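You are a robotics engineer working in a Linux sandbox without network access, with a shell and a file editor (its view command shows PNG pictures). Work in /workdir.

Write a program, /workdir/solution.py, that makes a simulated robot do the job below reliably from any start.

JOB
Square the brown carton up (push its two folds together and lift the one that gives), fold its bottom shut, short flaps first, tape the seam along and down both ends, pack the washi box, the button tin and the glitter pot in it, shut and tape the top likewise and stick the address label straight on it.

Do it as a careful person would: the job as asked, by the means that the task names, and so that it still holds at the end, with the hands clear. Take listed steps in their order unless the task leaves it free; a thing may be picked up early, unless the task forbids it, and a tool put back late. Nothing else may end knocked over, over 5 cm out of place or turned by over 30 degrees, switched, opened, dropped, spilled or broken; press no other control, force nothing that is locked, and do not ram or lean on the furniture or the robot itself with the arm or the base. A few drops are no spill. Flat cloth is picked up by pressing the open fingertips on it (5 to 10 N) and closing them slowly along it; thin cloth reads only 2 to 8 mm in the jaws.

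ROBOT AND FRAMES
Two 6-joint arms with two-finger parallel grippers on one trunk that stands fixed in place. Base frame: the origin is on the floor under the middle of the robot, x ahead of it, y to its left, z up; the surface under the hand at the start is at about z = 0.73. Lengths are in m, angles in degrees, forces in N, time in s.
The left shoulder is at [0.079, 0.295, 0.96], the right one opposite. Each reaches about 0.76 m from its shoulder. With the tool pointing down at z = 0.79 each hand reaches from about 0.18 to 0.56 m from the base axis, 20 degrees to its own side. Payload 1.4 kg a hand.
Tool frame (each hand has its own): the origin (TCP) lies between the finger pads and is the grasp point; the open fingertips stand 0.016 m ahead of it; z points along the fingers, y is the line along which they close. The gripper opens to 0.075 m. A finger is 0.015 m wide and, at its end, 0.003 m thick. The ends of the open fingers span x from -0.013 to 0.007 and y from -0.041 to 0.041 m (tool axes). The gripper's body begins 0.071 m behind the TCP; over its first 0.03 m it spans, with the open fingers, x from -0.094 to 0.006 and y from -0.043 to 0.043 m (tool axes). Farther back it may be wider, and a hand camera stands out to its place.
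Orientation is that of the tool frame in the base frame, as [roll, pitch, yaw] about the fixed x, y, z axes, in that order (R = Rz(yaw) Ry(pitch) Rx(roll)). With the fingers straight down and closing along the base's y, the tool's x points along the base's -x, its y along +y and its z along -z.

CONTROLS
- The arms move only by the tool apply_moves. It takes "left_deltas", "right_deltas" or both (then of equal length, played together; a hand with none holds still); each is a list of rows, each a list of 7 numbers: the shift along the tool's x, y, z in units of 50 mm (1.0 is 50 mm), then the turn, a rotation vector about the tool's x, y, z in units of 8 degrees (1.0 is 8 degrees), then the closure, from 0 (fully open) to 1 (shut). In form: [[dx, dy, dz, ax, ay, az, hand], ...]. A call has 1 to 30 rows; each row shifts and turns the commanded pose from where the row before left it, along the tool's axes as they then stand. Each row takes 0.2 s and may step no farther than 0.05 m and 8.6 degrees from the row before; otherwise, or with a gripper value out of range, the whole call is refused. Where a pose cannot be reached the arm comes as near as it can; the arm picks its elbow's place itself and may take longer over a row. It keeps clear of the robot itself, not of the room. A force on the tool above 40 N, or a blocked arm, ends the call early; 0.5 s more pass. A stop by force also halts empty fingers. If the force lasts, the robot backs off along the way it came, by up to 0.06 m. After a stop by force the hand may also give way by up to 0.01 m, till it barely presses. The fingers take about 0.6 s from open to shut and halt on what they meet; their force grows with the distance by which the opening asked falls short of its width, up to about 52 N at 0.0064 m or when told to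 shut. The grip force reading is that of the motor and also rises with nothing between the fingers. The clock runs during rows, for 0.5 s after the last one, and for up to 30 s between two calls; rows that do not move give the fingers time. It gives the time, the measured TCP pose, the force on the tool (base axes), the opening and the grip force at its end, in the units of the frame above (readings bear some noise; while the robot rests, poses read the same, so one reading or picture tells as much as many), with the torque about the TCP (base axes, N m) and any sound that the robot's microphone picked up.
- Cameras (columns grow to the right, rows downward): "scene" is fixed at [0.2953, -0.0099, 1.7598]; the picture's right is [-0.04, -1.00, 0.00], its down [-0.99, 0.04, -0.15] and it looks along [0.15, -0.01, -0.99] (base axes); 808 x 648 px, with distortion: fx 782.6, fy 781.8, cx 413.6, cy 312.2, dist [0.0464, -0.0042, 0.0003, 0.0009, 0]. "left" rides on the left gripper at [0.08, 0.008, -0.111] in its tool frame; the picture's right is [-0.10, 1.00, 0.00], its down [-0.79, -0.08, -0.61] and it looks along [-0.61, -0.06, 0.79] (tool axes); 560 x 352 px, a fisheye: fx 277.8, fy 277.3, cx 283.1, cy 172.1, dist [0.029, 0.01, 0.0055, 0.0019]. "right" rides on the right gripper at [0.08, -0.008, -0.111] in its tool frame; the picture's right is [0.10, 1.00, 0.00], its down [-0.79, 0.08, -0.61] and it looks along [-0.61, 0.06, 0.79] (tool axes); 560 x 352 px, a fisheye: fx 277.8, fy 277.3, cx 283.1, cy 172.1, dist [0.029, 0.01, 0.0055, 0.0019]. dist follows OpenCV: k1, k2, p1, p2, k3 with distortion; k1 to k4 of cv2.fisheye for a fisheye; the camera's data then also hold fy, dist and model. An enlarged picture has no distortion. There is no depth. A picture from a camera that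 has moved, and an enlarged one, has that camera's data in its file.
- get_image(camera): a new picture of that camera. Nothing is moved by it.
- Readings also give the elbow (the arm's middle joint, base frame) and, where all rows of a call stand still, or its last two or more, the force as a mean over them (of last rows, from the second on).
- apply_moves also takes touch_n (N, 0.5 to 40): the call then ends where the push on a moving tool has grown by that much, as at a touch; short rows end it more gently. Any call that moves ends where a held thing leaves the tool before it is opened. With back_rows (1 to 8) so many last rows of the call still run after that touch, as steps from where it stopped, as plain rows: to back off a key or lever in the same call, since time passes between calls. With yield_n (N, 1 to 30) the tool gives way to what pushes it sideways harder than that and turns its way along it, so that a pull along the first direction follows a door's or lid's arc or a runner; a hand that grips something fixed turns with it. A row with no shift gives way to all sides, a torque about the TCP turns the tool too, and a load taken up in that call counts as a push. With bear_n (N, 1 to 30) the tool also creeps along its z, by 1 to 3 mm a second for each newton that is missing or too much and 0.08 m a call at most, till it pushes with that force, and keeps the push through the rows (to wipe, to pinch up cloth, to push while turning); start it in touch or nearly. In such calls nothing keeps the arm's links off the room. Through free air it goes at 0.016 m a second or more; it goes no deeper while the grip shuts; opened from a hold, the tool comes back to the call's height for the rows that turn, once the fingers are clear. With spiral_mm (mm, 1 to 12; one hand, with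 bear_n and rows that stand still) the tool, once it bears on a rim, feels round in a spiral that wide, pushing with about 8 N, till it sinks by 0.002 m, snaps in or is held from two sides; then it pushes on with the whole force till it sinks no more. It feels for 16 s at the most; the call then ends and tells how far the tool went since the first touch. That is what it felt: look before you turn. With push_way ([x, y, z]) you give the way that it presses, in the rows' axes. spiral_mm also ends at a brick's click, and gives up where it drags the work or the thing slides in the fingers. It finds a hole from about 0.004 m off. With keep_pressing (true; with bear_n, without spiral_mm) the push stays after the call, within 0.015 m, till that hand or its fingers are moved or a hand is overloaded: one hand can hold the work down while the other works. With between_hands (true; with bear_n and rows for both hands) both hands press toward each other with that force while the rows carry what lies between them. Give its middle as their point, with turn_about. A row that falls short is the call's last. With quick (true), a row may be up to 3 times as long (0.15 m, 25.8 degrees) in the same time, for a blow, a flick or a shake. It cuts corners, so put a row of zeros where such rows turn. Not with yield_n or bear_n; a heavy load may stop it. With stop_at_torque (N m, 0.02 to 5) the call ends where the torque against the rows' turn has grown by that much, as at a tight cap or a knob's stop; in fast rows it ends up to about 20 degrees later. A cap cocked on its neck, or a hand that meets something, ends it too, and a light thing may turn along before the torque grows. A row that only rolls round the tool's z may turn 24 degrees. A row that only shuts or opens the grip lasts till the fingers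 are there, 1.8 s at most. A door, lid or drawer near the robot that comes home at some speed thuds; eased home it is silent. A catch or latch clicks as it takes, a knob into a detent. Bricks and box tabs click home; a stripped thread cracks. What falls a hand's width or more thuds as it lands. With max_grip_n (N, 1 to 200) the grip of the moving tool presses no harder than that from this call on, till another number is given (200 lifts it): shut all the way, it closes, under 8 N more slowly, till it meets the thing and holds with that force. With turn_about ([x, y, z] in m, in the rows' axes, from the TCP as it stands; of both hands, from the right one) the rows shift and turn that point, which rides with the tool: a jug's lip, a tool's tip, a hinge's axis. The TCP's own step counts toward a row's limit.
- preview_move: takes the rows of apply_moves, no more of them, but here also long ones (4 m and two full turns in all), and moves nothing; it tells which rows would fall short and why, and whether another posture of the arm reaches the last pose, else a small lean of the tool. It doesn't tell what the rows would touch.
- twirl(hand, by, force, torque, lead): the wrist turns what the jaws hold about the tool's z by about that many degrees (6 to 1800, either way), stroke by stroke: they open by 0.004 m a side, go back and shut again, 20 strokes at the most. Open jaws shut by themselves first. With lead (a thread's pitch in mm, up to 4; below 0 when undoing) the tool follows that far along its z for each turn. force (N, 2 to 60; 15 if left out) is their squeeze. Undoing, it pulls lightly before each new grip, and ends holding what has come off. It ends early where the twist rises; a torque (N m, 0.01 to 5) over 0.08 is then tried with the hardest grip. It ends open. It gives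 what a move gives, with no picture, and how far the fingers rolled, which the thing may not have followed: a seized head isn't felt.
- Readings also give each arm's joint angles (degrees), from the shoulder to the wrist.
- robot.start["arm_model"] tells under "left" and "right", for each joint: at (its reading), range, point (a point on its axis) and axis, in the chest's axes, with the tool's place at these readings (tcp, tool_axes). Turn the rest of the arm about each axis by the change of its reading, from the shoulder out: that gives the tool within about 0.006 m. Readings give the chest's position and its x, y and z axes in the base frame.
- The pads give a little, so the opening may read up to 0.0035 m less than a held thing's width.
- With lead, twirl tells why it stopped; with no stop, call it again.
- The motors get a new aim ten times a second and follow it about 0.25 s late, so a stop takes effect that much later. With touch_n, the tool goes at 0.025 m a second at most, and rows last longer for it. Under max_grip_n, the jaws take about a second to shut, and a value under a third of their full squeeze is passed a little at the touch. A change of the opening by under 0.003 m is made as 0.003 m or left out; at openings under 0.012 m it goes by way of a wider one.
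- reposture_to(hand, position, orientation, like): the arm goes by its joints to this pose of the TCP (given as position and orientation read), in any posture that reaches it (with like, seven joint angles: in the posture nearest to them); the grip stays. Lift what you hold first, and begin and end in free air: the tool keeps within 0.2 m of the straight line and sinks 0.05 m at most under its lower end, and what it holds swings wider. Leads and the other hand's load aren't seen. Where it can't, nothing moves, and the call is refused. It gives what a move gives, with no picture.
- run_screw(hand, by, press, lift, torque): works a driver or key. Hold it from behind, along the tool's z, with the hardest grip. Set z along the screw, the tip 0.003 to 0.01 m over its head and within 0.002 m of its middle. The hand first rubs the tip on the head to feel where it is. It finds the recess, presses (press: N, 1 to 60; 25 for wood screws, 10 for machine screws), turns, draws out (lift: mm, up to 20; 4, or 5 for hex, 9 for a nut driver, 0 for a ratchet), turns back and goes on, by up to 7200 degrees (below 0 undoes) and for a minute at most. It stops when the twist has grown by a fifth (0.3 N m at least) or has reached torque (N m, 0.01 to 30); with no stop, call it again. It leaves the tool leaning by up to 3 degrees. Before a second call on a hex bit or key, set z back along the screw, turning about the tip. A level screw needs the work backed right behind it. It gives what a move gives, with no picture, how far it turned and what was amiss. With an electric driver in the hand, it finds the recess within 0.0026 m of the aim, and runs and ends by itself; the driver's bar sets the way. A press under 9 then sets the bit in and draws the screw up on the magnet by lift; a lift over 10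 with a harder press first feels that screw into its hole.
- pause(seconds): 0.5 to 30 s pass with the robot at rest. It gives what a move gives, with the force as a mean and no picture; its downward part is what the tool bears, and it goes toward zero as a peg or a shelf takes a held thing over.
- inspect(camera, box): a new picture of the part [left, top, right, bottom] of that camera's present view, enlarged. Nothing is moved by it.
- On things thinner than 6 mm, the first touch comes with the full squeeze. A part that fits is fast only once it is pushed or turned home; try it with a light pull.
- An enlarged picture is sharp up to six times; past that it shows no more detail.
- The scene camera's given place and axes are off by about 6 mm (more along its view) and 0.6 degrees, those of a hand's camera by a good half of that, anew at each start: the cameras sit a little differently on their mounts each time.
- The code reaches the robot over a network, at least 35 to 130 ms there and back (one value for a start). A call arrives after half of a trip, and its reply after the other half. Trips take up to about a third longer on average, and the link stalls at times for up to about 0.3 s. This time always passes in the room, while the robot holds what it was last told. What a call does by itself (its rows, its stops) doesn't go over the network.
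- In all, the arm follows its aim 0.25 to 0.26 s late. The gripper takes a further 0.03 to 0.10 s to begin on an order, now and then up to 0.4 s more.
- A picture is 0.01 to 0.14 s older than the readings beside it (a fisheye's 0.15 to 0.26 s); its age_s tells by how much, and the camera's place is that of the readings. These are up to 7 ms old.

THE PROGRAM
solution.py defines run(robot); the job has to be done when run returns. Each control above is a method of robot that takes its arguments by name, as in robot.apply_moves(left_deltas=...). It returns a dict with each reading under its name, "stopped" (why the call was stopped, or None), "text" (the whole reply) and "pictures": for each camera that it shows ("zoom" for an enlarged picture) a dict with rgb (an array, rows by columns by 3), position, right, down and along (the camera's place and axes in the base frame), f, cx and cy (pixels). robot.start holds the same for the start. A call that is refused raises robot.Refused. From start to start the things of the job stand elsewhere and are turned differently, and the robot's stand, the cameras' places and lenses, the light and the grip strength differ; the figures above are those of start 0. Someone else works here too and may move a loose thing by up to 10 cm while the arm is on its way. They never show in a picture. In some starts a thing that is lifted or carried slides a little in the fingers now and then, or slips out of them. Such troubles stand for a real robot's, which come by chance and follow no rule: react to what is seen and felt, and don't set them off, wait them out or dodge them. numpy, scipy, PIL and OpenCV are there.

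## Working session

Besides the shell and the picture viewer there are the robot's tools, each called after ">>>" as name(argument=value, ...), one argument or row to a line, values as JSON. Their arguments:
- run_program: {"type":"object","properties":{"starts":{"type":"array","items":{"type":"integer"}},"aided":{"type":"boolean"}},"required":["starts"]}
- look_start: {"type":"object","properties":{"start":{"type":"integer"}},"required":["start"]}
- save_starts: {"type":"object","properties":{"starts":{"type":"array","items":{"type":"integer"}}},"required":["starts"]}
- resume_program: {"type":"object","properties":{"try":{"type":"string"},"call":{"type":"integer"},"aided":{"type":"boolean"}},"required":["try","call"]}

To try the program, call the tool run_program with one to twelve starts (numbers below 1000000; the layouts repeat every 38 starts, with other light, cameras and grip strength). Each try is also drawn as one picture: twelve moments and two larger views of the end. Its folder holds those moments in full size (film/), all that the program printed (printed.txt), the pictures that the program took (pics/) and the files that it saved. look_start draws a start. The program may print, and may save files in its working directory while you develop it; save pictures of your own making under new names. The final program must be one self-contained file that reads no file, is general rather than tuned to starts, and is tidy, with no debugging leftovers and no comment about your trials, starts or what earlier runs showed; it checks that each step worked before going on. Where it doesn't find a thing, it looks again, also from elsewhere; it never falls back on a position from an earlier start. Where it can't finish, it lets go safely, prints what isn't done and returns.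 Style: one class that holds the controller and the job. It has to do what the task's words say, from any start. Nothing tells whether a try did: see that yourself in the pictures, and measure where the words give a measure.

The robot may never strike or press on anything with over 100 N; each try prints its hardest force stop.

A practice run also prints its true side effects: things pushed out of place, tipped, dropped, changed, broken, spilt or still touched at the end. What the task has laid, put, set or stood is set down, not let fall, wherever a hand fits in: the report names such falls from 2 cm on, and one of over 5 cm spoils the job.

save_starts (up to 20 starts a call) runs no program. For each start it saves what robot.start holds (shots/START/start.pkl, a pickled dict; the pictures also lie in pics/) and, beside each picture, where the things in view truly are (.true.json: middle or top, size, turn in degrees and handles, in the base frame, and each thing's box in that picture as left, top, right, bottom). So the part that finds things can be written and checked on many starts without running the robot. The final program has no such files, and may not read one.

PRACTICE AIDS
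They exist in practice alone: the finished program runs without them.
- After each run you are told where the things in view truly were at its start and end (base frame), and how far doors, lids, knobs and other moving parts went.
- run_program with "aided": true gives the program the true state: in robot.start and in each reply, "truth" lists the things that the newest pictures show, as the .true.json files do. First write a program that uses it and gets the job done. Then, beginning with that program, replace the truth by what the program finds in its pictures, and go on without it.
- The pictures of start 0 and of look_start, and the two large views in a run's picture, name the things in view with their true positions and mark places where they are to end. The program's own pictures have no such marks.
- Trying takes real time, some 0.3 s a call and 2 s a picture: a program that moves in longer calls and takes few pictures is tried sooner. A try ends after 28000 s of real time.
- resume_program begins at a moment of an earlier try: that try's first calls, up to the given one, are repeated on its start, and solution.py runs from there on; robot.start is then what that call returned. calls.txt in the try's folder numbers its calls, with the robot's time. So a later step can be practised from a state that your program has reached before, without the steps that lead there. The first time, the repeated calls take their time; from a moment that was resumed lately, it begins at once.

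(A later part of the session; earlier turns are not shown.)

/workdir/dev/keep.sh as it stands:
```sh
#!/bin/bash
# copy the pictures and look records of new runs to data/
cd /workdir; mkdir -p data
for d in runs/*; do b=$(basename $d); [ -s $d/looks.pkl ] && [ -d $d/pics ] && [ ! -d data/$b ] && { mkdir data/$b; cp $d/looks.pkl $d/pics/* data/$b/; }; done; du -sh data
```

>>> run_program(
  starts=[159,160,161,162,163,164,165,166,167,168,169,170],
  aided=true,
)

```text
start 159: the program ran to its end; ended at 1356 s after 744 calls; force stops 0; side effects: none; picture: runs/112_start159/film.png
truly, at the start (base frame, m): brown carton middle [0.5, -0.198, 0.732], turned -92.0 degrees; washi box middle [0.453, -0.01, 0.75], turned -28.0 degrees; brown carton inside top [0.458, -0.197, 0.813], turned -92.0 degrees; button tin middle [0.449, 0.086, 0.752], turned -15.0 degrees; glitter pot middle [0.53, 0.047, 0.761], turned -25.0 degrees; address label middle [0.54, 0.172, 0.811], turned -25.0 degrees; brown carton back bottom flap middle [0.407, -0.356, 0.741], turned to 0.0 degrees (shut 90.0, open 0.0); brown carton front bottom flap middle [0.412, -0.196, 0.732], turned to 0.0 degrees (shut 90.0, open 0.0); brown carton left bottom flap middle [0.416, -0.166, 0.738], turned to 0.0 degrees (shut 90.0, open 0.0); brown carton back wall middle [0.496, -0.358, 0.741], turned to 178.0 degrees (shut 90.0, open 0.0); brown carton left wall middle [0.501, -0.168, 0.738], turned to 2.0 degrees (shut 90.0, open 0.0); card mat middle [0.509, 0.107, 0.733], turned -25.0 degrees; brown carton back top flap middle [0.585, -0.361, 0.741], turned to 0.0 degrees (shut 90.0, open 0.0); label feeder middle [0.551, 0.195, 0.773], turned -25.0 degrees; brown carton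 front top flap middle [0.589, -0.201, 0.732], turned to 0.0 degrees (shut 90.0, open 0.0); brown carton left top flap middle [0.586, -0.171, 0.738], turned to 0.0 degrees (shut 90.0, open 0.0)
truly, at the end (base frame, m): brown carton middle [0.498, -0.271, 0.78], turned -145.0 degrees; washi box middle [0.484, -0.21, 0.751], turned 36.0 degrees; brown carton inside top [0.451, -0.204, 0.738], turned -145.0 degrees; button tin middle [0.399, -0.269, 0.753], turned -142.0 degrees; glitter pot middle [0.436, -0.177, 0.759], turned -152.0 degrees; address label middle [0.424, -0.177, 0.83], turned -55.0 degrees; label feeder middle [0.551, 0.195, 0.773], turned -25.0 degrees; card mat middle [0.509, 0.107, 0.733], turned -25.0 degrees
truly, parts that move: brown carton back bottom flap turns from 90 (shut) to 0 (open) degrees: 0 at the start, -18.3 to 90.3 on the way, 90 at the end; brown carton front bottom flap turns from 90 (shut) to 0 (open) degrees: 0 at the start, -1.5 to 90.3 on the way, 90 at the end; brown carton left bottom flap turns from 90 (shut) to 0 (open) degrees: 0 at the start, 0 to 122.6 on the way, 89.7 at the end; brown carton back wall turns from 90 (shut) to 0 (open) degrees: 178 at the start, 45 to 178 on the way, 91.8 at the end; brown carton left wall turns from 90 (shut) to 0 (open) degrees: 2 at the start, 2 to 135 on the way, 88.2 at the end; brown carton back top flap turns from 90 (shut) to 0 (open) degrees: 0 at the start, -2.6 to 90.3 on the way, 90.2 at the end; brown carton front top flap turns from 90 (shut) to 0 (open) degrees: 0 at the start, -7.3 to 90.3 on the way, 90.1 at the end; brown carton left top flap turns from 90 (shut) to 0 (open) degrees: 0 at the start, 0 to 111.8 on the way, 89.9 at the end

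start 160: the program ran to its end; ended at 1359 s after 719 calls; force stops 0; side effects: none; picture: runs/112_start160/film.png
truly, at the start (base frame, m): brown carton middle [0.479, -0.084, 0.732], turned -68.0 degrees; washi box middle [0.396, 0.226, 0.75], turned -104.0 degrees; brown carton inside top [0.44, -0.1, 0.813], turned -68.0 degrees; button tin middle [0.488, 0.254, 0.752], turned -91.0 degrees; glitter pot middle [0.471, 0.166, 0.761], turned -101.0 degrees; address label middle [0.595, 0.188, 0.811], turned -101.0 degrees; brown carton left bottom flap middle [0.389, -0.088, 0.738], turned to 0.0 degrees (shut 90.0, open 0.0); brown carton front bottom flap middle [0.397, -0.118, 0.732], turned to 0.0 degrees (shut 90.0, open 0.0); card mat middle [0.524, 0.201, 0.733], turned -101.0 degrees; brown carton left wall middle [0.467, -0.056, 0.738], turned to 2.0 degrees (shut 90.0, open 0.0); brown carton left top flap middle [0.546, -0.024, 0.738], turned to 0.0 degrees (shut 90.0, open 0.0); brown carton back bottom flap middle [0.457, -0.266, 0.741], turned to 0.0 degrees (shut 90.0, open 0.0); label feeder middle [0.62, 0.183, 0.773], turned -101.0 degrees; brown carton front top flap middle [0.561, -0.05, 0.732], turned to 0.0 degrees (shut 90.0, open 0.0); brown carton back wall middle [0.539, -0.232, 0.741], turned to 178.0 degrees (shut 90.0, open 0.0)
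truly, at the end (base frame, m): brown carton middle [0.567, -0.134, 0.78], turned -76.0 degrees; brown carton inside top [0.488, -0.154, 0.738], turned -76.0 degrees; glitter pot middle [0.459, -0.156, 0.758], turned 177.0 degrees; address label middle [0.517, -0.146, 0.83], turned -165.0 degrees; card mat middle [0.524, 0.201, 0.733], turned -101.0 degrees
truly, parts that move: brown carton left bottom flap turns from 90 (shut) to 0 (open) degrees: 0 at the start, 0 to 124.3 on the way, 89.7 at the end; brown carton front bottom flap turns from 90 (shut) to 0 (open) degrees: 0 at the start, -1.5 to 90.3 on the way, 90 at the end; brown carton left wall turns from 90 (shut) to 0 (open) degrees: 2 at the start, 2 to 135 on the way, 89.7 at the end; brown carton left top flap turns from 90 (shut) to 0 (open) degrees: 0 at the start, 0 to 111.6 on the way, 90 at the end; brown carton back bottom flap turns from 90 (shut) to 0 (open) degrees: 0 at the start, -19.9 to 90.3 on the way, 90 at the end; brown carton front top flap turns from 90 (shut) to 0 (open) degrees: 0 at the start, -6.4 to 90.3 on the way, 90.3 at the end; brown carton back wall turns from 90 (shut) to 0 (open) degrees: 178 at the start, 45 to 178 on the way, 90.3 at the end; brown carton back top flap turns from 90 (shut) to 0 (open) degrees: 0 at the start, -4.4 to 90.3 on the way, 90.2 at the end

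start 161: the program ran to its end; ended at 912 s after 559 calls; force stops 1, the hardest at 40 N; side effects: none; picture: runs/112_start161/film.png
truly, at the start (base frame, m): brown carton middle [0.483, -0.172, 0.732], turned -89.0 degrees; washi box middle [0.441, 0.184, 0.75], turned -113.0 degrees; brown carton inside top [0.441, -0.172, 0.813], turned -89.0 degrees; button tin middle [0.536, 0.198, 0.752], turned -100.0 degrees; glitter pot middle [0.505, 0.113, 0.761], turned -110.0 degrees; address label middle [0.631, 0.116, 0.811], turned -110.0 degrees; brown carton front bottom flap middle [0.395, -0.172, 0.732], turned to 0.0 degrees (shut 90.0, open 0.0); brown carton left bottom flap middle [0.398, -0.142, 0.738], turned to 0.0 degrees (shut 90.0, open 0.0); brown carton back bottom flap middle [0.396, -0.332, 0.741], turned to 0.0 degrees (shut 90.0, open 0.0); brown carton left wall middle [0.483, -0.142, 0.738], turned to 2.0 degrees (shut 90.0, open 0.0); brown carton back wall middle [0.485, -0.332, 0.741], turned to 178.0 degrees (shut 90.0, open 0.0); brown carton left top flap middle [0.568, -0.141, 0.738], turned to 0.0 degrees (shut 90.0, open 0.0); brown carton front top flap middle [0.572, -0.171, 0.732], turned to 0.0 degrees (shut 90.0, open 0.0); card mat middle [0.563, 0.14, 0.733], turned -110.0 degrees; brown carton back top flap middle [0.574, -0.331, 0.741], turned to 0.0 degrees (shut 90.0, open 0.0); label feeder middle [0.655, 0.107, 0.773], turned -110.0 degrees
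truly, at the end (base frame, m): brown carton middle [0.368, -0.349, 0.78], turned 95.0 degrees; washi box middle [0.441, 0.184, 0.75], turned -113.0 degrees; brown carton inside top [0.449, -0.342, 0.738], turned 95.0 degrees; button tin middle [0.536, 0.198, 0.752], turned -100.0 degrees; glitter pot middle [0.505, 0.113, 0.761], turned -110.0 degrees; address label middle [0.631, 0.116, 0.811], turned -110.0 degrees; brown carton front top flap middle [0.369, -0.349, 0.869], turned to 0.7 degrees (shut 90.0, open 0.0)
truly, parts that move: brown carton front bottom flap turns from 90 (shut) to 0 (open) degrees: 0 at the start, -1.4 to 90.3 on the way, 90.3 at the end; brown carton left bottom flap turns from 90 (shut) to 0 (open) degrees: 0 at the start, 0 to 123.2 on the way, 90 at the end; brown carton back bottom flap turns from 90 (shut) to 0 (open) degrees: 0 at the start, -13.9 to 90.3 on the way, 90.2 at the end; brown carton left wall turns from 90 (shut) to 0 (open) degrees: 2 at the start, 2 to 135 on the way, 90.2 at the end; brown carton back wall turns from 90 (shut) to 0 (open) degrees: 178 at the start, 45 to 178 on the way, 89.8 at the end; brown carton left top flap turns from 90 (shut) to 0 (open) degrees: 0 at the start, 0 to 0 on the way, 0 at the end; brown carton front top flap turns from 90 (shut) to 0 (open) degrees: 0 at the start, -6.4 to 8 on the way, 0.7 at the end; brown carton back top flap turns from 90 (shut) to 0 (open) degrees: 0 at the start, -4.8 to 9 on the way, 0.8 at the end
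STOP the washi box is not in the carton

start 162: the program ran to its end; ended at 1462 s after 795 calls; force stops 0; side effects: goods board was pushed out of place; picture: runs/112_start162/film.png
truly, at the start (base frame, m): brown carton middle [0.505, -0.022, 0.732], turned -95.0 degrees; washi box middle [0.593, 0.149, 0.75], turned 2.0 degrees; brown carton inside top [0.463, -0.018, 0.813], turned -95.0 degrees; button tin middle [0.54, 0.229, 0.752], turned 15.0 degrees; glitter pot middle [0.63, 0.238, 0.761], turned 5.0 degrees; address label middle [0.574, 0.35, 0.811], turned 5.0 degrees; brown carton front bottom flap middle [0.417, -0.014, 0.732], turned to 0.0 degrees (shut 90.0, open 0.0); brown carton back bottom flap middle [0.402, -0.173, 0.741], turned to 0.0 degrees (shut 90.0, open 0.0); brown carton left bottom flap middle [0.423, 0.016, 0.738], turned to 0.0 degrees (shut 90.0, open 0.0); brown carton back wall middle [0.49, -0.181, 0.741], turned to 178.0 degrees (shut 90.0, open 0.0); brown carton left wall middle [0.508, 0.008, 0.738], turned to 2.0 degrees (shut 90.0, open 0.0); brown carton left top flap middle [0.592, 0.0, 0.738], turned to 0.0 degrees (shut 90.0, open 0.0); brown carton front top flap middle [0.593, -0.03, 0.732], turned to 0.0 degrees (shut 90.0, open 0.0); brown carton back top flap middle [0.579, -0.189, 0.741], turned to 0.0 degrees (shut 90.0, open 0.0); label feeder middle [0.572, 0.376, 0.773], turned 5.0 degrees
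truly, at the end (base frame, m): brown carton middle [0.477, -0.084, 0.78], turned -26.0 degrees; glitter pot middle [0.422, -0.183, 0.759], turned -33.0 degrees; address label middle [0.464, -0.07, 0.772], turned 152.0 degrees; label feeder middle [0.573, 0.17, 0.773], turned -36.0 degrees
truly, parts that move: brown carton front bottom flap turns from 90 (shut) to 0 (open) degrees: 0 at the start, -2.5 to 90.3 on the way, 90 at the end; brown carton back bottom flap turns from 90 (shut) to 0 (open) degrees: 0 at the start, -14.9 to 90.3 on the way, 90 at the end; brown carton left bottom flap turns from 90 (shut) to 0 (open) degrees: 0 at the start, 0 to 123.9 on the way, 89.7 at the end; brown carton back wall turns from 90 (shut) to 0 (open) degrees: 178 at the start, 45 to 178 on the way, 90.2 at the end; brown carton left wall turns from 90 (shut) to 0 (open) degrees: 2 at the start, 2 to 135 on the way, 89.8 at the end; brown carton left top flap turns from 90 (shut) to 0 (open) degrees: 0 at the start, 0 to 110.9 on the way, 89.9 at the end; brown carton front top flap turns from 90 (shut) to 0 (open) degrees: 0 at the start, -7.4 to 90.3 on the way, 90.2 at the end; brown carton back top flap turns from 90 (shut) to 0 (open) degrees: 0 at the start, -11.9 to 90.3 on the way, 90.2 at the end
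The label lies askew.

start 163: the program ran to its end; ended at 462 s after 247 calls; force stops 6, the hardest at 43 N; side effects: none; picture: runs/112_start163/film.png
truly, at the start (base frame, m): brown carton middle [0.439, -0.093, 0.732], turned -73.0 degrees; washi box middle [0.505, 0.118, 0.75], turned 35.0 degrees; brown carton inside top [0.399, -0.106, 0.813], turned -73.0 degrees; button tin middle [0.417, 0.157, 0.752], turned 48.0 degrees; glitter pot middle [0.488, 0.213, 0.761], turned 38.0 degrees; address label middle [0.38, 0.276, 0.811], turned 38.0 degrees; brown carton left bottom flap middle [0.349, -0.089, 0.738], turned to 0.0 degrees (shut 90.0, open 0.0); brown carton front bottom flap middle [0.354, -0.119, 0.732], turned to 0.0 degrees (shut 90.0, open 0.0); brown carton left wall middle [0.431, -0.065, 0.738], turned to 2.0 degrees (shut 90.0, open 0.0); label feeder middle [0.363, 0.297, 0.773], turned 38.0 degrees; card mat middle [0.424, 0.22, 0.733], turned 38.0 degrees; brown carton left top flap middle [0.512, -0.04, 0.738], turned to 0.0 degrees (shut 90.0, open 0.0); brown carton back bottom flap middle [0.401, -0.272, 0.741], turned to 0.0 degrees (shut 90.0, open 0.0); brown carton front top flap middle [0.524, -0.068, 0.732], turned to 0.0 degrees (shut 90.0, open 0.0); brown carton back wall middle [0.486, -0.246, 0.741], turned to 178.0 degrees (shut 90.0, open 0.0); brown carton back top flap middle [0.571, -0.221, 0.741], turned to 0.0 degrees (shut 90.0, open 0.0)
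truly, at the end (base frame, m): brown carton middle [0.407, -0.183, 0.859], turned -66.0 degrees; washi box middle [0.505, 0.118, 0.75], turned 35.0 degrees; brown carton inside top [0.482, -0.15, 0.901], turned -66.0 degrees; button tin middle [0.417, 0.157, 0.752], turned 48.0 degrees; glitter pot middle [0.488, 0.213, 0.761], turned 38.0 degrees; address label middle [0.38, 0.276, 0.811], turned 38.0 degrees; label feeder middle [0.363, 0.297, 0.773], turned 38.0 degrees; card mat middle [0.424, 0.22, 0.733], turned 38.0 degrees; brown carton left wall middle [0.437, -0.048, 0.859], turned to 89.9 degrees (shut 90.0, open 0.0); brown carton left bottom flap middle [0.453, -0.085, 0.908], turned to 82.7 degrees (shut 90.0, open 0.0)
truly, parts that move: brown carton left bottom flap turns from 90 (shut) to 0 (open) degrees: 0 at the start, 0 to 131.7 on the way, 82.7 at the end; brown carton front bottom flap turns from 90 (shut) to 0 (open) degrees: 0 at the start, -1.5 to 58.7 on the way, 20.9 at the end; brown carton left wall turns from 90 (shut) to 0 (open) degrees: 2 at the start, 2 to 135 on the way, 89.9 at the end; brown carton left top flap turns from 90 (shut) to 0 (open) degrees: 0 at the start, 0 to 2.2 on the way, 1.4 at the end; brown carton back bottom flap turns from 90 (shut) to 0 (open) degrees: 0 at the start, -15.2 to 51.6 on the way, 20.4 at the end; brown carton front top flap turns from 90 (shut) to 0 (open) degrees: 0 at the start, -12.5 to 1.3 on the way, -0.7 at the end; brown carton back wall turns from 90 (shut) to 0 (open) degrees: 178 at the start, 45 to 178 on the way, 90.1 at the end; brown carton back top flap turns from 90 (shut) to 0 (open) degrees: 0 at the start, 0 to 17.9 on the way, 7.6 at the end
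STOP folding the long flaps did not work

start 164: the program ran to its end; ended at 1251 s after 690 calls; force stops 0; side effects: none; picture: runs/112_start164/film.png
truly, at the start (base frame, m): brown carton middle [0.434, -0.195, 0.732], turned -90.0 degrees; washi box middle [0.477, 0.251, 0.75], turned -173.0 degrees; brown carton inside top [0.391, -0.195, 0.813], turned -90.0 degrees; button tin middle [0.536, 0.175, 0.752], turned -160.0 degrees; glitter pot middle [0.447, 0.16, 0.761], turned -170.0 degrees; address label middle [0.511, 0.052, 0.811], turned -170.0 degrees; brown carton left bottom flap middle [0.349, -0.165, 0.738], turned to 0.0 degrees (shut 90.0, open 0.0); brown carton front bottom flap middle [0.345, -0.195, 0.732], turned to 0.0 degrees (shut 90.0, open 0.0); brown carton left wall middle [0.434, -0.165, 0.738], turned to 2.0 degrees (shut 90.0, open 0.0); brown carton back bottom flap middle [0.345, -0.355, 0.741], turned to 0.0 degrees (shut 90.0, open 0.0); brown carton left top flap middle [0.518, -0.165, 0.738], turned to 0.0 degrees (shut 90.0, open 0.0); brown carton back wall middle [0.434, -0.355, 0.741], turned to 178.0 degrees (shut 90.0, open 0.0); brown carton front top flap middle [0.522, -0.195, 0.732], turned to 0.0 degrees (shut 90.0, open 0.0); label feeder middle [0.515, 0.026, 0.773], turned -170.0 degrees; card mat middle [0.499, 0.123, 0.733], turned -170.0 degrees; brown carton back top flap middle [0.522, -0.355, 0.741], turned to 0.0 degrees (shut 90.0, open 0.0)
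truly, at the end (base frame, m): brown carton middle [0.51, -0.18, 0.78], turned -66.0 degrees; glitter pot middle [0.407, -0.23, 0.759], turned -11.0 degrees; address label middle [0.472, -0.196, 0.83], turned -157.0 degrees; card mat middle [0.501, 0.126, 0.733], turned -170.0 degrees
truly, parts that move: brown carton left bottom flap turns from 90 (shut) to 0 (open) degrees: 0 at the start, 0 to 116.5 on the way, 89.7 at the end; brown carton front bottom flap turns from 90 (shut) to 0 (open) degrees: 0 at the start, -1.5 to 90.3 on the way, 90 at the end; brown carton left wall turns from 90 (shut) to 0 (open) degrees: 2 at the start, 2 to 135 on the way, 89.7 at the end; brown carton back bottom flap turns from 90 (shut) to 0 (open) degrees: 0 at the start, -21.2 to 90.3 on the way, 90 at the end; brown carton left top flap turns from 90 (shut) to 0 (open) degrees: 0 at the start, -3.7 to 125.8 on the way, 89.9 at the end; brown carton back wall turns from 90 (shut) to 0 (open) degrees: 178 at the start, 45 to 178 on the way, 90.3 at the end; brown carton front top flap turns from 90 (shut) to 0 (open) degrees: 0 at the start, -2.6 to 90.3 on the way, 90.2 at the end; brown carton back top flap turns from 90 (shut) to 0 (open) degrees: 0 at the start, -7.9 to 90.3 on the way, 90.2 at the end

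start 165: the program ran to its end; ended at 1396 s after 765 calls; force stops 0; side effects: none; picture: runs/112_start165/film.png
truly, at the start (base frame, m): brown carton middle [0.43, -0.195, 0.732], turned -97.0 degrees; washi box middle [0.442, 0.074, 0.75], turned -70.0 degrees; brown carton inside top [0.388, -0.189, 0.813], turned -97.0 degrees; button tin middle [0.503, 0.149, 0.752], turned -57.0 degrees; glitter pot middle [0.538, 0.066, 0.761], turned -67.0 degrees; address label middle [0.628, 0.153, 0.811], turned -67.0 degrees; brown carton front bottom flap middle [0.342, -0.184, 0.732], turned to 0.0 degrees (shut 90.0, open 0.0); brown carton left bottom flap middle [0.349, -0.154, 0.738], turned to 0.0 degrees (shut 90.0, open 0.0); brown carton back bottom flap middle [0.322, -0.342, 0.741], turned to 0.0 degrees (shut 90.0, open 0.0); brown carton left wall middle [0.434, -0.165, 0.738], turned to 2.0 degrees (shut 90.0, open 0.0); brown carton back wall middle [0.41, -0.353, 0.741], turned to 178.0 degrees (shut 90.0, open 0.0); brown carton front top flap middle [0.518, -0.206, 0.732], turned to 0.0 degrees (shut 90.0, open 0.0); brown carton left top flap middle [0.518, -0.175, 0.738], turned to 0.0 degrees (shut 90.0, open 0.0); brown carton back top flap middle [0.499, -0.364, 0.741], turned to 0.0 degrees (shut 90.0, open 0.0); red tape gun middle [0.434, -0.543, 0.759], turned -11.0 degrees; card mat middle [0.562, 0.125, 0.733], turned -67.0 degrees
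truly, at the end (base frame, m): brown carton middle [0.508, -0.129, 0.78], turned -63.0 degrees; brown carton inside top [0.435, -0.167, 0.738], turned -63.0 degrees; glitter pot middle [0.401, -0.179, 0.759], turned -128.0 degrees; address label middle [0.395, -0.191, 0.83], turned -152.0 degrees
truly, parts that move: brown carton front bottom flap turns from 90 (shut) to 0 (open) degrees: 0 at the start, -5.6 to 90.3 on the way, 90 at the end; brown carton left bottom flap turns from 90 (shut) to 0 (open) degrees: 0 at the start, 0 to 106.3 on the way, 89.7 at the end; brown carton back bottom flap turns from 90 (shut) to 0 (open) degrees: 0 at the start, -20.4 to 90.3 on the way, 90 at the end; brown carton left wall turns from 90 (shut) to 0 (open) degrees: 2 at the start, 2 to 135 on the way, 89.6 at the end; brown carton back wall turns from 90 (shut) to 0 (open) degrees: 178 at the start, 45 to 178 on the way, 90.4 at the end; brown carton front top flap turns from 90 (shut) to 0 (open) degrees: 0 at the start, -6.2 to 90.3 on the way, 90.2 at the end; brown carton left top flap turns from 90 (shut) to 0 (open) degrees: 0 at the start, 0 to 113 on the way, 89.9 at the end; brown carton back top flap turns from 90 (shut) to 0 (open) degrees: 0 at the start, -4.7 to 90.3 on the way, 90.2 at the end

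start 166: the program ran to its end; ended at 1362 s after 714 calls; force stops 0; side effects: none; picture: runs/112_start166/film.png
truly, at the start (base frame, m): brown carton middle [0.557, -0.138, 0.732], turned -121.0 degrees; washi box middle [0.439, 0.097, 0.75], turned -79.0 degrees; brown carton inside top [0.521, -0.117, 0.813], turned -121.0 degrees; button tin middle [0.511, 0.16, 0.752], turned -66.0 degrees; glitter pot middle [0.532, 0.073, 0.761], turned -76.0 degrees; address label middle [0.635, 0.144, 0.811], turned -76.0 degrees; brown carton back bottom flap middle [0.399, -0.23, 0.741], turned to 0.0 degrees (shut 90.0, open 0.0); card mat middle [0.565, 0.127, 0.733], turned -76.0 degrees; brown carton right bottom flap middle [0.387, -0.258, 0.735], turned to -0.0 degrees (shut 90.0, open 0.0); brown carton front bottom flap middle [0.48, -0.093, 0.732], turned to 0.0 degrees (shut 90.0, open 0.0); brown carton left bottom flap middle [0.499, -0.069, 0.738], turned to 0.0 degrees (shut 90.0, open 0.0); brown carton back wall middle [0.475, -0.276, 0.741], turned to 178.0 degrees (shut 90.0, open 0.0); label feeder middle [0.661, 0.15, 0.773], turned -76.0 degrees; brown carton left wall middle [0.572, -0.112, 0.738], turned to 2.0 degrees (shut 90.0, open 0.0); brown carton back top flap middle [0.552, -0.321, 0.741], turned to 0.0 degrees (shut 90.0, open 0.0); brown carton front top flap middle [0.633, -0.183, 0.732], turned to 0.0 degrees (shut 90.0, open 0.0)
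truly, at the end (base frame, m): brown carton middle [0.54, -0.107, 0.78], turned -61.0 degrees; brown carton inside top [0.469, -0.147, 0.738], turned -61.0 degrees; glitter pot middle [0.434, -0.156, 0.759], turned -171.0 degrees; address label middle [0.431, -0.159, 0.83], turned -152.0 degrees
truly, parts that move: brown carton back bottom flap turns from 90 (shut) to 0 (open) degrees: 0 at the start, -15.1 to 90.3 on the way, 90 at the end; brown carton right bottom flap turns from 90 (shut) to 0 (open) degrees: -0 at the start, -0 to 115.6 on the way, 89.7 at the end; brown carton front bottom flap turns from 90 (shut) to 0 (open) degrees: 0 at the start, -2.3 to 90.3 on the way, 90 at the end; brown carton left bottom flap turns from 90 (shut) to 0 (open) degrees: 0 at the start, 0 to 125.3 on the way, 89.7 at the end; brown carton back wall turns from 90 (shut) to 0 (open) degrees: 178 at the start, 45 to 178 on the way, 90 at the end; brown carton left wall turns from 90 (shut) to 0 (open) degrees: 2 at the start, 2 to 135 on the way, 90 at the end; brown carton back top flap turns from 90 (shut) to 0 (open) degrees: 0 at the start, -19.6 to 90.3 on the way, 90.2 at the end; brown carton front top flap turns from 90 (shut) to 0 (open) degrees: 0 at the start, -9.4 to 90.3 on the way, 90.2 at the end

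start 167: the program ran to its end; ended at 1307 s after 724 calls; force stops 0; side effects: none; picture: runs/112_start167/film.png
truly, at the start (base frame, m): brown carton middle [0.434, -0.145, 0.732], turned -90.0 degrees; washi box middle [0.461, 0.101, 0.75], turned -81.0 degrees; brown carton inside top [0.391, -0.145, 0.813], turned -90.0 degrees; button tin middle [0.535, 0.163, 0.752], turned -68.0 degrees; glitter pot middle [0.553, 0.075, 0.761], turned -78.0 degrees; address label middle [0.658, 0.143, 0.811], turned -78.0 degrees; brown carton left bottom flap middle [0.349, -0.115, 0.738], turned to 0.0 degrees (shut 90.0, open 0.0); brown carton front bottom flap middle [0.345, -0.145, 0.732], turned to 0.0 degrees (shut 90.0, open 0.0); brown carton left wall middle [0.434, -0.115, 0.738], turned to 2.0 degrees (shut 90.0, open 0.0); brown carton back bottom flap middle [0.345, -0.305, 0.741], turned to 0.0 degrees (shut 90.0, open 0.0); brown carton back wall middle [0.434, -0.305, 0.741], turned to 178.0 degrees (shut 90.0, open 0.0); brown carton left top flap middle [0.518, -0.115, 0.738], turned to 0.0 degrees (shut 90.0, open 0.0); brown carton front top flap middle [0.522, -0.145, 0.732], turned to 0.0 degrees (shut 90.0, open 0.0); brown carton back top flap middle [0.522, -0.305, 0.741], turned to 0.0 degrees (shut 90.0, open 0.0); card mat middle [0.588, 0.128, 0.733], turned -78.0 degrees; carton leaflet middle [0.728, -0.22, 0.863], turned -90.0 degrees
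truly, at the end (base frame, m): brown carton middle [0.507, -0.112, 0.78], turned -62.0 degrees; glitter pot middle [0.414, -0.171, 0.759], turned -106.0 degrees; address label middle [0.395, -0.183, 0.83], turned -152.0 degrees
truly, parts that move: brown carton left bottom flap turns from 90 (shut) to 0 (open) degrees: 0 at the start, 0 to 116.8 on the way, 89.7 at the end; brown carton front bottom flap turns from 90 (shut) to 0 (open) degrees: 0 at the start, -2.5 to 90.3 on the way, 90 at the end; brown carton left wall turns from 90 (shut) to 0 (open) degrees: 2 at the start, 2 to 135 on the way, 89.4 at the end; brown carton back bottom flap turns from 90 (shut) to 0 (open) degrees: 0 at the start, -17.6 to 90.3 on the way, 90 at the end; brown carton back wall turns from 90 (shut) to 0 (open) degrees: 178 at the start, 45 to 178 on the way, 90.6 at the end; brown carton left top flap turns from 90 (shut) to 0 (open) degrees: 0 at the start, 0 to 109.4 on the way, 89.9 at the end; brown carton front top flap turns from 90 (shut) to 0 (open) degrees: 0 at the start, -1.2 to 90.3 on the way, 90.2 at the end; brown carton back top flap turns from 90 (shut) to 0 (open) degrees: 0 at the start, -14.7 to 90.3 on the way, 90.2 at the end

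start 168: the program ran to its end; ended at 647 s after 320 calls; force stops 0; side effects: none; picture: runs/112_start168/film.png
truly, at the start (base frame, m): brown carton middle [0.384, -0.13, 0.732], turned -91.0 degrees; washi box middle [0.348, 0.21, 0.75], turned -100.0 degrees; brown carton inside top [0.342, -0.129, 0.813], turned -91.0 degrees; button tin middle [0.438, 0.243, 0.752], turned -87.0 degrees; glitter pot middle [0.427, 0.154, 0.761], turned -97.0 degrees; address label middle [0.549, 0.184, 0.811], turned -97.0 degrees; brown carton left bottom flap middle [0.3, -0.098, 0.738], turned to 0.0 degrees (shut 90.0, open 0.0); brown carton front bottom flap middle [0.296, -0.128, 0.732], turned to 0.0 degrees (shut 90.0, open 0.0); card mat middle [0.477, 0.193, 0.733], turned -97.0 degrees; brown carton left wall middle [0.385, -0.1, 0.738], turned to 2.0 degrees (shut 90.0, open 0.0); brown carton back bottom flap middle [0.292, -0.288, 0.741], turned to 0.0 degrees (shut 90.0, open 0.0); label feeder middle [0.574, 0.181, 0.773], turned -97.0 degrees; brown carton left top flap middle [0.47, -0.102, 0.738], turned to 0.0 degrees (shut 90.0, open 0.0); brown carton back wall middle [0.381, -0.29, 0.741], turned to 178.0 degrees (shut 90.0, open 0.0); brown carton front top flap middle [0.473, -0.132, 0.732], turned to 0.0 degrees (shut 90.0, open 0.0); brown carton right bottom flap middle [0.295, -0.318, 0.735], turned to -0.0 degrees (shut 90.0, open 0.0)
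truly, at the end (base frame, m): brown carton middle [0.405, -0.168, 0.859], turned -103.0 degrees; washi box middle [0.348, 0.21, 0.75], turned -100.0 degrees; brown carton inside top [0.485, -0.186, 0.901], turned -103.0 degrees; button tin middle [0.438, 0.243, 0.752], turned -87.0 degrees; glitter pot middle [0.427, 0.154, 0.761], turned -97.0 degrees; address label middle [0.549, 0.184, 0.811], turned -97.0 degrees; card mat middle [0.477, 0.193, 0.733], turned -97.0 degrees; label feeder middle [0.574, 0.181, 0.773], turned -97.0 degrees
truly, parts that move: brown carton left bottom flap turns from 90 (shut) to 0 (open) degrees: 0 at the start, 0 to 131.1 on the way, 85.2 at the end; brown carton front bottom flap turns from 90 (shut) to 0 (open) degrees: 0 at the start, -1.5 to 54.5 on the way, 19.8 at the end; brown carton left wall turns from 90 (shut) to 0 (open) degrees: 2 at the start, 2 to 135 on the way, 90.4 at the end; brown carton back bottom flap turns from 90 (shut) to 0 (open) degrees: 0 at the start, -13 to 52.5 on the way, 27.5 at the end; brown carton left top flap turns from 90 (shut) to 0 (open) degrees: 0 at the start, 0 to 1.5 on the way, 1.5 at the end; brown carton back wall turns from 90 (shut) to 0 (open) degrees: 178 at the start, 45 to 178 on the way, 89.6 at the end; brown carton front top flap turns from 90 (shut) to 0 (open) degrees: 0 at the start, -12.8 to 2.8 on the way, -0.6 at the end; brown carton right bottom flap turns from 90 (shut) to 0 (open) degrees: -0 at the start, -0 to 124.1 on the way, 83.5 at the end
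STOP folding the long flaps did not work

start 169: the program ran to its end; ended at 1020 s after 609 calls; force stops 0; side effects: none; picture: runs/112_start169/film.png
truly, at the start (base frame, m): brown carton middle [0.412, -0.113, 0.732], turned -88.0 degrees; washi box middle [0.315, 0.128, 0.75], turned -73.0 degrees; brown carton inside top [0.37, -0.114, 0.813], turned -88.0 degrees; button tin middle [0.38, 0.199, 0.752], turned -60.0 degrees; glitter pot middle [0.41, 0.114, 0.761], turned -70.0 degrees; address label middle [0.505, 0.196, 0.811], turned -70.0 degrees; brown carton left bottom flap middle [0.326, -0.085, 0.738], turned to 0.0 degrees (shut 90.0, open 0.0); brown carton front bottom flap middle [0.323, -0.115, 0.732], turned to 0.0 degrees (shut 90.0, open 0.0); brown carton left wall middle [0.411, -0.083, 0.738], turned to 2.0 degrees (shut 90.0, open 0.0); card mat middle [0.437, 0.172, 0.733], turned -70.0 degrees; brown carton back bottom flap middle [0.328, -0.275, 0.741], turned to 0.0 degrees (shut 90.0, open 0.0); brown carton left top flap middle [0.496, -0.08, 0.738], turned to 0.0 degrees (shut 90.0, open 0.0); brown carton front top flap middle [0.501, -0.11, 0.732], turned to 0.0 degrees (shut 90.0, open 0.0); brown carton back wall middle [0.416, -0.273, 0.741], turned to 178.0 degrees (shut 90.0, open 0.0); brown carton right bottom flap middle [0.332, -0.305, 0.735], turned to -0.0 degrees (shut 90.0, open 0.0); label feeder middle [0.53, 0.205, 0.773], turned -70.0 degrees
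truly, at the end (base frame, m): brown carton middle [0.322, -0.341, 0.78], turned 92.0 degrees; washi box middle [0.379, -0.373, 0.751], turned 96.0 degrees; brown carton inside top [0.403, -0.337, 0.738], turned 92.0 degrees; button tin middle [0.38, 0.199, 0.752], turned -60.0 degrees; glitter pot middle [0.41, 0.114, 0.761], turned -70.0 degrees; address label middle [0.505, 0.196, 0.811], turned -70.0 degrees; card mat middle [0.437, 0.172, 0.733], turned -70.0 degrees; label feeder middle [0.53, 0.205, 0.773], turned -70.0 degrees; brown carton front top flap middle [0.321, -0.341, 0.869], turned to -0.5 degrees (shut 90.0, open 0.0)
truly, parts that move: brown carton left bottom flap turns from 90 (shut) to 0 (open) degrees: 0 at the start, 0 to 121.7 on the way, 90 at the end; brown carton front bottom flap turns from 90 (shut) to 0 (open) degrees: 0 at the start, -1.5 to 90.3 on the way, 90.2 at the end; brown carton left wall turns from 90 (shut) to 0 (open) degrees: 2 at the start, 2 to 135 on the way, 89.6 at the end; brown carton back bottom flap turns from 90 (shut) to 0 (open) degrees: 0 at the start, -17.7 to 90.3 on the way, 90.2 at the end; brown carton left top flap turns from 90 (shut) to 0 (open) degrees: 0 at the start, -0.4 to 0 on the way, -0.4 at the end; brown carton front top flap turns from 90 (shut) to 0 (open) degrees: 0 at the start, -7.3 to 11 on the way, -0.5 at the end; brown carton back wall turns from 90 (shut) to 0 (open) degrees: 178 at the start, 45 to 178 on the way, 90.4 at the end; brown carton right bottom flap turns from 90 (shut) to 0 (open) degrees: -0 at the start, -0 to 124.5 on the way, 90 at the end
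STOP the button tin is not in the carton

start 170: the program ran to its end; ended at 851 s after 410 calls; force stops 0; side effects: none; picture: runs/112_start170/film.png
truly, at the start (base frame, m): brown carton middle [0.516, -0.13, 0.732], turned -99.0 degrees; washi box middle [0.482, 0.313, 0.75], turned -162.0 degrees; brown carton inside top [0.475, -0.123, 0.813], turned -99.0 degrees; button tin middle [0.554, 0.25, 0.752], turned -149.0 degrees; glitter pot middle [0.47, 0.218, 0.761], turned -159.0 degrees; address label middle [0.553, 0.124, 0.811], turned -159.0 degrees; brown carton left bottom flap middle [0.437, -0.087, 0.738], turned to 0.0 degrees (shut 90.0, open 0.0); brown carton front bottom flap middle [0.429, -0.116, 0.732], turned to 0.0 degrees (shut 90.0, open 0.0); card mat middle [0.528, 0.192, 0.733], turned -159.0 degrees; brown carton back bottom flap middle [0.403, -0.273, 0.741], turned to 0.0 degrees (shut 90.0, open 0.0); label feeder middle [0.562, 0.1, 0.773], turned -159.0 degrees; brown carton left wall middle [0.521, -0.1, 0.738], turned to 2.0 degrees (shut 90.0, open 0.0); brown carton back wall middle [0.49, -0.288, 0.741], turned to 178.0 degrees (shut 90.0, open 0.0); brown carton left top flap middle [0.605, -0.114, 0.738], turned to 0.0 degrees (shut 90.0, open 0.0); brown carton front top flap middle [0.604, -0.144, 0.732], turned to 0.0 degrees (shut 90.0, open 0.0); brown carton back top flap middle [0.578, -0.302, 0.741], turned to 0.0 degrees (shut 90.0, open 0.0)
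truly, at the end (base frame, m): brown carton middle [0.542, -0.333, 0.859], turned 93.0 degrees; washi box middle [0.482, 0.314, 0.75], turned -162.0 degrees; brown carton inside top [0.461, -0.338, 0.901], turned 93.0 degrees; button tin middle [0.554, 0.25, 0.752], turned -149.0 degrees; glitter pot middle [0.47, 0.218, 0.761], turned -159.0 degrees; address label middle [0.554, 0.126, 0.811], turned -159.0 degrees; card mat middle [0.528, 0.192, 0.733], turned -159.0 degrees; label feeder middle [0.563, 0.101, 0.773], turned -159.0 degrees
truly, parts that move: brown carton left bottom flap turns from 90 (shut) to 0 (open) degrees: 0 at the start, 0 to 136.5 on the way, 89.8 at the end; brown carton front bottom flap turns from 90 (shut) to 0 (open) degrees: 0 at the start, -1.5 to 90.3 on the way, 90.1 at the end; brown carton back bottom flap turns from 90 (shut) to 0 (open) degrees: 0 at the start, -19.4 to 90.3 on the way, 90.1 at the end; brown carton left wall turns from 90 (shut) to 0 (open) degrees: 2 at the start, 2 to 135 on the way, 89.2 at the end; brown carton back wall turns from 90 (shut) to 0 (open) degrees: 178 at the start, 45 to 178 on the way, 90.8 at the end; brown carton left top flap turns from 90 (shut) to 0 (open) degrees: 0 at the start, 0 to 2.9 on the way, 1.5 at the end; brown carton front top flap turns from 90 (shut) to 0 (open) degrees: 0 at the start, -20.6 to 0.4 on the way, -5 at the end; brown carton back top flap turns from 90 (shut) to 0 (open) degrees: 0 at the start, -0.5 to 18.2 on the way, 6.4 at the end
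STOP turning the carton over did not work
```

```bash
cd /workdir && dev/keep.sh; cat dev/sm dev/lg2; cat src/60_pack.py
```

```text
2.6G	data
#!/bin/bash
# summary of a run's log: dev/sm 076_start13 [pattern]
cd /workdir; sed 's/\[ */[/g; s/  */ /g; s/-999/?/g; s/array//g; s/np.float64//g' runs/$1/log.txt | grep -E "${2:-^ (carton|trouble|held|eye|gun|taped|thing|packed|recover|draw|label|LABEL)|stopped|out of|leant}" | grep -v "recover:" | cut -c1-${3:-170}
#!/bin/bash
# dev/lg2 RUN FROM TO [width]
cd /workdir; sed 's/\[ */[/g; s/  */ /g; s/-999/?/g; s/^ //' runs/$1/log.txt | awk -v a=$2 -v b=$3 '$1~/^[0-9]+$/{p=($1>=a&&$1<=b)} p' | cut -c1-${4:-125}

    # The goods

    def others(self, name=None):
        return [block for other, block in self.things.items() if other != name]

    def grasp(self, thing, yaw, lean):
        """The pose that takes a thing by its sides, the camera toward yaw + 180 and lowered by the lean."""
        length, width, height = thing.size
        offset = [0.45 * (width - length), 0, FINGERTIP * cos(lean) - 0.011 - 0.2 * height]
        return thing.top + turn(Z, yaw) @ offset, leaning('left', 0, lean, yaw)

    def best_grasp(self, hand, name, thing, leans):
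        """Worth, yaw and lean of the best way to take a thing. The worth is below zero where there is none."""
        def worth(yaw, lean):
            position, axes = self.grasp(thing, yaw, lean)
            reach = min(margin(hand, position + up * Z, axes) for up in (0, 0.07)) - 2
            return reach if reach < -8 else min(1.5 * reach, 1000 * clearance(position, axes, blocks) - 5, 20) * (1 - abs(lean) / 150)

        blocks = self.others(name)
        yaws = range(-180, 180, 6) if thing.size[0] == thing.size[1] else (thing.yaw, thing.yaw + 180)
        return max((worth(yaw, lean), yaw, lean) for yaw in yaws for lean in leans)

    def best_reach(self, name, thing):
        """Worth, yaw, lean and hand of the best way to take a thing from afar."""
        return max((*self.best_grasp(hand, name, thing, (20, 29, 36, 42, 47)), hand) for hand in HANDS)

    def take(self, hand, name, yaw, lean):
        """Lifts a thing a little. False where it turns out to lie elsewhere."""
        thing = self.things[name]
        position, axes = self.grasp(thing, yaw, lean)
        self.closure[hand] = OPEN
        self.travel(hand, position + 0.065 * Z, axes)
        self.trim(hand)
        seen = fit_thing(self.glance(hand), name, thing.top, 0.12)
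        if not seen:
            raise InterruptedError(f'the {name} is not where it was')
        if np.linalg.norm(seen.top - thing.top) > 0.025 or abs(wrap(seen.yaw - thing.yaw, 180)) > 12:
            self.things[name] = seen
            return False
        self.move(0.012, **{hand: [(position + seen.top - thing.top + up * Z, axes) for up in (0.045, 0)]})
        self.grip(12, **{hand: SHUT})
        self.taken_from[hand] = self.goal[hand]
        self.shift(0.015, **{hand: 0.07 * Z})
        if min(abs(self.now[hand + '_opening'] - width) for width in GOODS[name]) > 0.007:
            raise InterruptedError(f'the fingers missed the {name}')
        return True

    def travel(self, hand, position, axes):
        """Goes to a pose by way of a height that clears the open carton."""
        self.rise(hand)
        self.swing(**{hand: (np.r_[position[:2], self.ceiling(position)], axes)})
        if self.ceiling(position) > position[2]:
            self.move(**{hand: (position, axes)})

    def rise(self, *hands):
        for hand in hands:
            height = self.ceiling(self.goal[hand][0]) - self.goal[hand][0][2]
            if height > 0:
                self.lift(height, hand)

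    def ceiling(self, position):
        near = distance(np.r_[position[:2], TABLE], self.things['carton'])
        return max(position[2], np.interp(near, [0.1, 0.2], [self.things['carton'].top[2] + 0.07, 0.9]), 0.9)

    def set_down(self, hand, pose):
        """Lowers a held thing from a little above a pose, lets go of it and draws the hand up."""
        self.move(0.015, **{hand: (pose[0] + 0.02 * Z, pose[1])})
        self.trim(hand)
        self.move(0.006, **{hand: (pose[0] - 0.002 * Z, pose[1])})
        self.grip(**{hand: max(1 - (self.now[hand + '_opening'] + 0.013) / SPAN, OPEN)})
        del self.taken_from[hand]
        self.shift(0.015, **{hand: 0.055 * Z})

    def free_spot(self, hand, name, lean):
        """Where a hand at this lean can put a thing so that the right hand can take it for the carton."""
        best = 0, None, None
        for x in self.place[0] + np.arange(-0.05, 0.11, 0.035):
            for y in np.arange(-0.145, -0.04, 0.02):
                for yaw in range(-120, 121, 30):
                    spot = Block(np.array([x, y, TABLE + GOODS[name][2]]), yaw, GOODS[name])
                    position, axes = self.grasp(spot, yaw, lean)
                    worth = min(1.5 * margin(hand, position + 0.07 * Z, axes) - 3, 1.5 * margin(hand, position, axes) - 3,
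                                1000 * clearance(position, axes, self.others(name)) - 5, 25,
                                1000 * min(distance(spot.top, block) for block in self.others(name)) - 500 * spot.size[0] - 15)
                    if worth > best[0]:
                        worth = min(worth, self.best_grasp('right', name, spot, [SLOTS[name][2]])[0])
                        best = max(best, (worth, spot, yaw), key=lambda choice: choice[0])
        return best[1:]

    def bring_near(self, hand, name, yaw, lean):
        """Moves a thing to where the right hand reaches it with the fingers down."""
        spot, turned = self.free_spot(hand, name, lean)
        if spot is None:
            raise RuntimeError(f'there is no room for the {name} beside the carton')
        if self.take(hand, name, yaw, lean):
            position, axes = self.grasp(spot, turned, lean)
            self.travel(hand, position + 0.06 * Z, axes)
            self.set_down(hand, (position, axes))
            self.things[name] = spot

    def drag(self, hand, top, by, roll, force):
        """Presses the fingertips on the top of a thing and draws it along."""
        position, axes = pressing(hand, top, roll)
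        self.closure[hand] = SHUT
        self.travel(hand, position + 0.03 * Z, axes)
        self.trim(hand)
        self.move(0.008, **{hand: [(position, axes)] + [(*pressing(hand, top + part * by, roll), -force * Z) for part in (0, 0.33, 0.67, 1)]})
        self.move(**{hand: (*pressing(hand, top + by + 0.05 * Z, roll), 0 * Z)})

    def finger_way(self, hand, roll, start, end):
        """Poses in which the shut fingers come up to a point on a thing's side and push it to another."""
        way, poses = unit(end - start), []
        for point in np.linspace(start - 0.015 * way, end, 4):
            axes = pressing(hand, point - 0.025 * way, roll)[1]
            overhang = PUSH_DEPTH * max(way @ axes[:, 2] / axes[2, 2], 0)
            poses.append(tip(point - (0.007 + overhang) * way, axes))
        return poses

    def pushes(self, name, thing):
        """The pushes that a hand can give a thing, each as hand and poses, with the thing as it would lie afterwards."""
        def room(push):
            hand, poses = push
            return min(min(clearance(*pose, blocks, SHUT), margin(hand, *pose) / 200, (pose[1][:, 0] @ way[:, 0] + 0.45) / 20,
                           -0.02 * pose[1][2, 2]) for pose in poses)

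        (length, width, _), blocks, mat = thing.size, self.others(name), feeder_parts(*self.label)[0]
        straight = product(range(0, 360, 90 if length > width else 30), [0], (0.035, 0.06))
        turning = product((90, 270) if length > width else (), (0.03, -0.03), [0.045])
        for heading, aside, far in (*straight, *turning):
            way = turn(Z, thing.yaw + heading)
            side = thing.top + way @ [-(width if heading % 180 else length) / 2, aside, -PUSH_DEPTH]
            moved = self.resting(thing._replace(yaw=thing.yaw - 1300 * aside), thing.top + (far - 0.75 * abs(aside)) * way[:, 0])
            spine = moved.top + np.outer([-0.5, 0, 0.5], (length - width) * turn(Z, moved.yaw) @ X)
            if (min(distance(spine, block).min() for block in blocks) > width / 2 + 0.012 and moved.top[0] > self.edge + 0.09
                    and distance(flat(moved.top), mat) >= min(distance(flat(thing.top), mat), length / 2)):
                push = max(((hand, self.finger_way(hand, roll, side, side + far * way[:, 0])) for hand in HANDS for roll in (-90, 0, 90)), key=room)
                if room(push) > 0:
                    yield push, moved

    def plan_push(self, name):
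        """The first of a few pushes that bring a thing to where a hand can take it, or None."""
        plans = [(0, self.things[name], None)]
        for _ in range(4):
            plans = sorted(((self.best_reach(name, moved)[0], moved, first or push) for _, thing, first in plans
                            for push, moved in self.pushes(name, thing)), key=lambda plan: -plan[0])[:4] or plans
            if plans[0][0] > 8:
                break
        return plans[0][2]

    def draw_near(self, name, hand, poses):
        """Pushes a thing that no hand can take a stretch nearer."""
        self.closure[hand] = SHUT
        self.travel(hand, poses[0][0] + 0.04 * Z, poses[0][1])
        self.trim(hand)
        self.move(0.008, **{hand: poses + poses[-2:-1]})
        self.rise(hand)
        self.find_thing(name)

    def put_in(self, name, yaw):
        """Takes a thing with the right hand and sets it on the carton's floor."""
        across, along, lean = SLOTS[name]

        def over(across, along, up):
            spot = Block(self.at(across, along, 0) * [1, 1, 0] + (FLOOR + GOODS[name][2] + up) * Z, 0, GOODS[name])
            return self.grasp(spot, self.yaw - 90, lean)

        entry = 0.8 * along - 0.007
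        if not self.take('right', name, yaw, lean):
            return False
        self.travel('right', *over(0, entry, 0.19))
        self.trim('right')
        self.move(0.02, right=[over(0, entry, 0.08), over(across, along, 0.065)])
        self.set_down('right', over(across, along, 0))
        self.move(0.02, right=[over(0, entry, 0.08), over(0, entry, 0.19)])
        return True

    def is_packed(self, name):
        """Looks for a thing round where it last was, and where it is not there, in the carton and from other sides."""
        def outside(thing):
            return distance(thing.top, self.things['carton']) > 0

        self.find_carton()
        seen = fit_thing(self.look(self.things[name].top, 0.7), name, self.things[name].top, 0.25)
        if seen and outside(seen):
            self.things[name] = self.resting(seen, seen.top)
            return False
        camera = self.peek('right', self.at(0, 0, -WALL), self.at(0, -0.03, 0.27))
        seen = fit_thing(camera, name, np.r_[self.middle[:2], FLOOR + GOODS[name][2]], HALF_LENGTH, True)
        if seen and not outside(seen):
            return True
        self.find_thing(name)
        return not outside(self.things[name])

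    def advance(self, name):
        """Takes a thing one step toward the carton. True where that step has put it in."""
        thing = self.things[name]
        worth, yaw, _ = self.best_grasp('right', name, thing, [SLOTS[name][2]])
        if worth > 3:
            return self.put_in(name, yaw)
        worth, yaw, lean, hand = self.best_reach(name, thing)
        if worth < 1 and (push := self.plan_push(name)):
            self.draw_near(name, *push)
        elif worth > -8:
            self.bring_near(hand, name, yaw, lean)
        else:
            raise RuntimeError(f'the {name} is out of reach')
        return False

    def pack(self, name):
        for _ in range(16):
            try:
                self.find_carton()
                if not self.advance(name):
                    self.rise(*HANDS)
                    continue
            except InterruptedError:
                self.recover()
            if self.is_packed(name):
                del self.things[name]
                return
        raise RuntimeError(f'the {name} is not in the carton')
```

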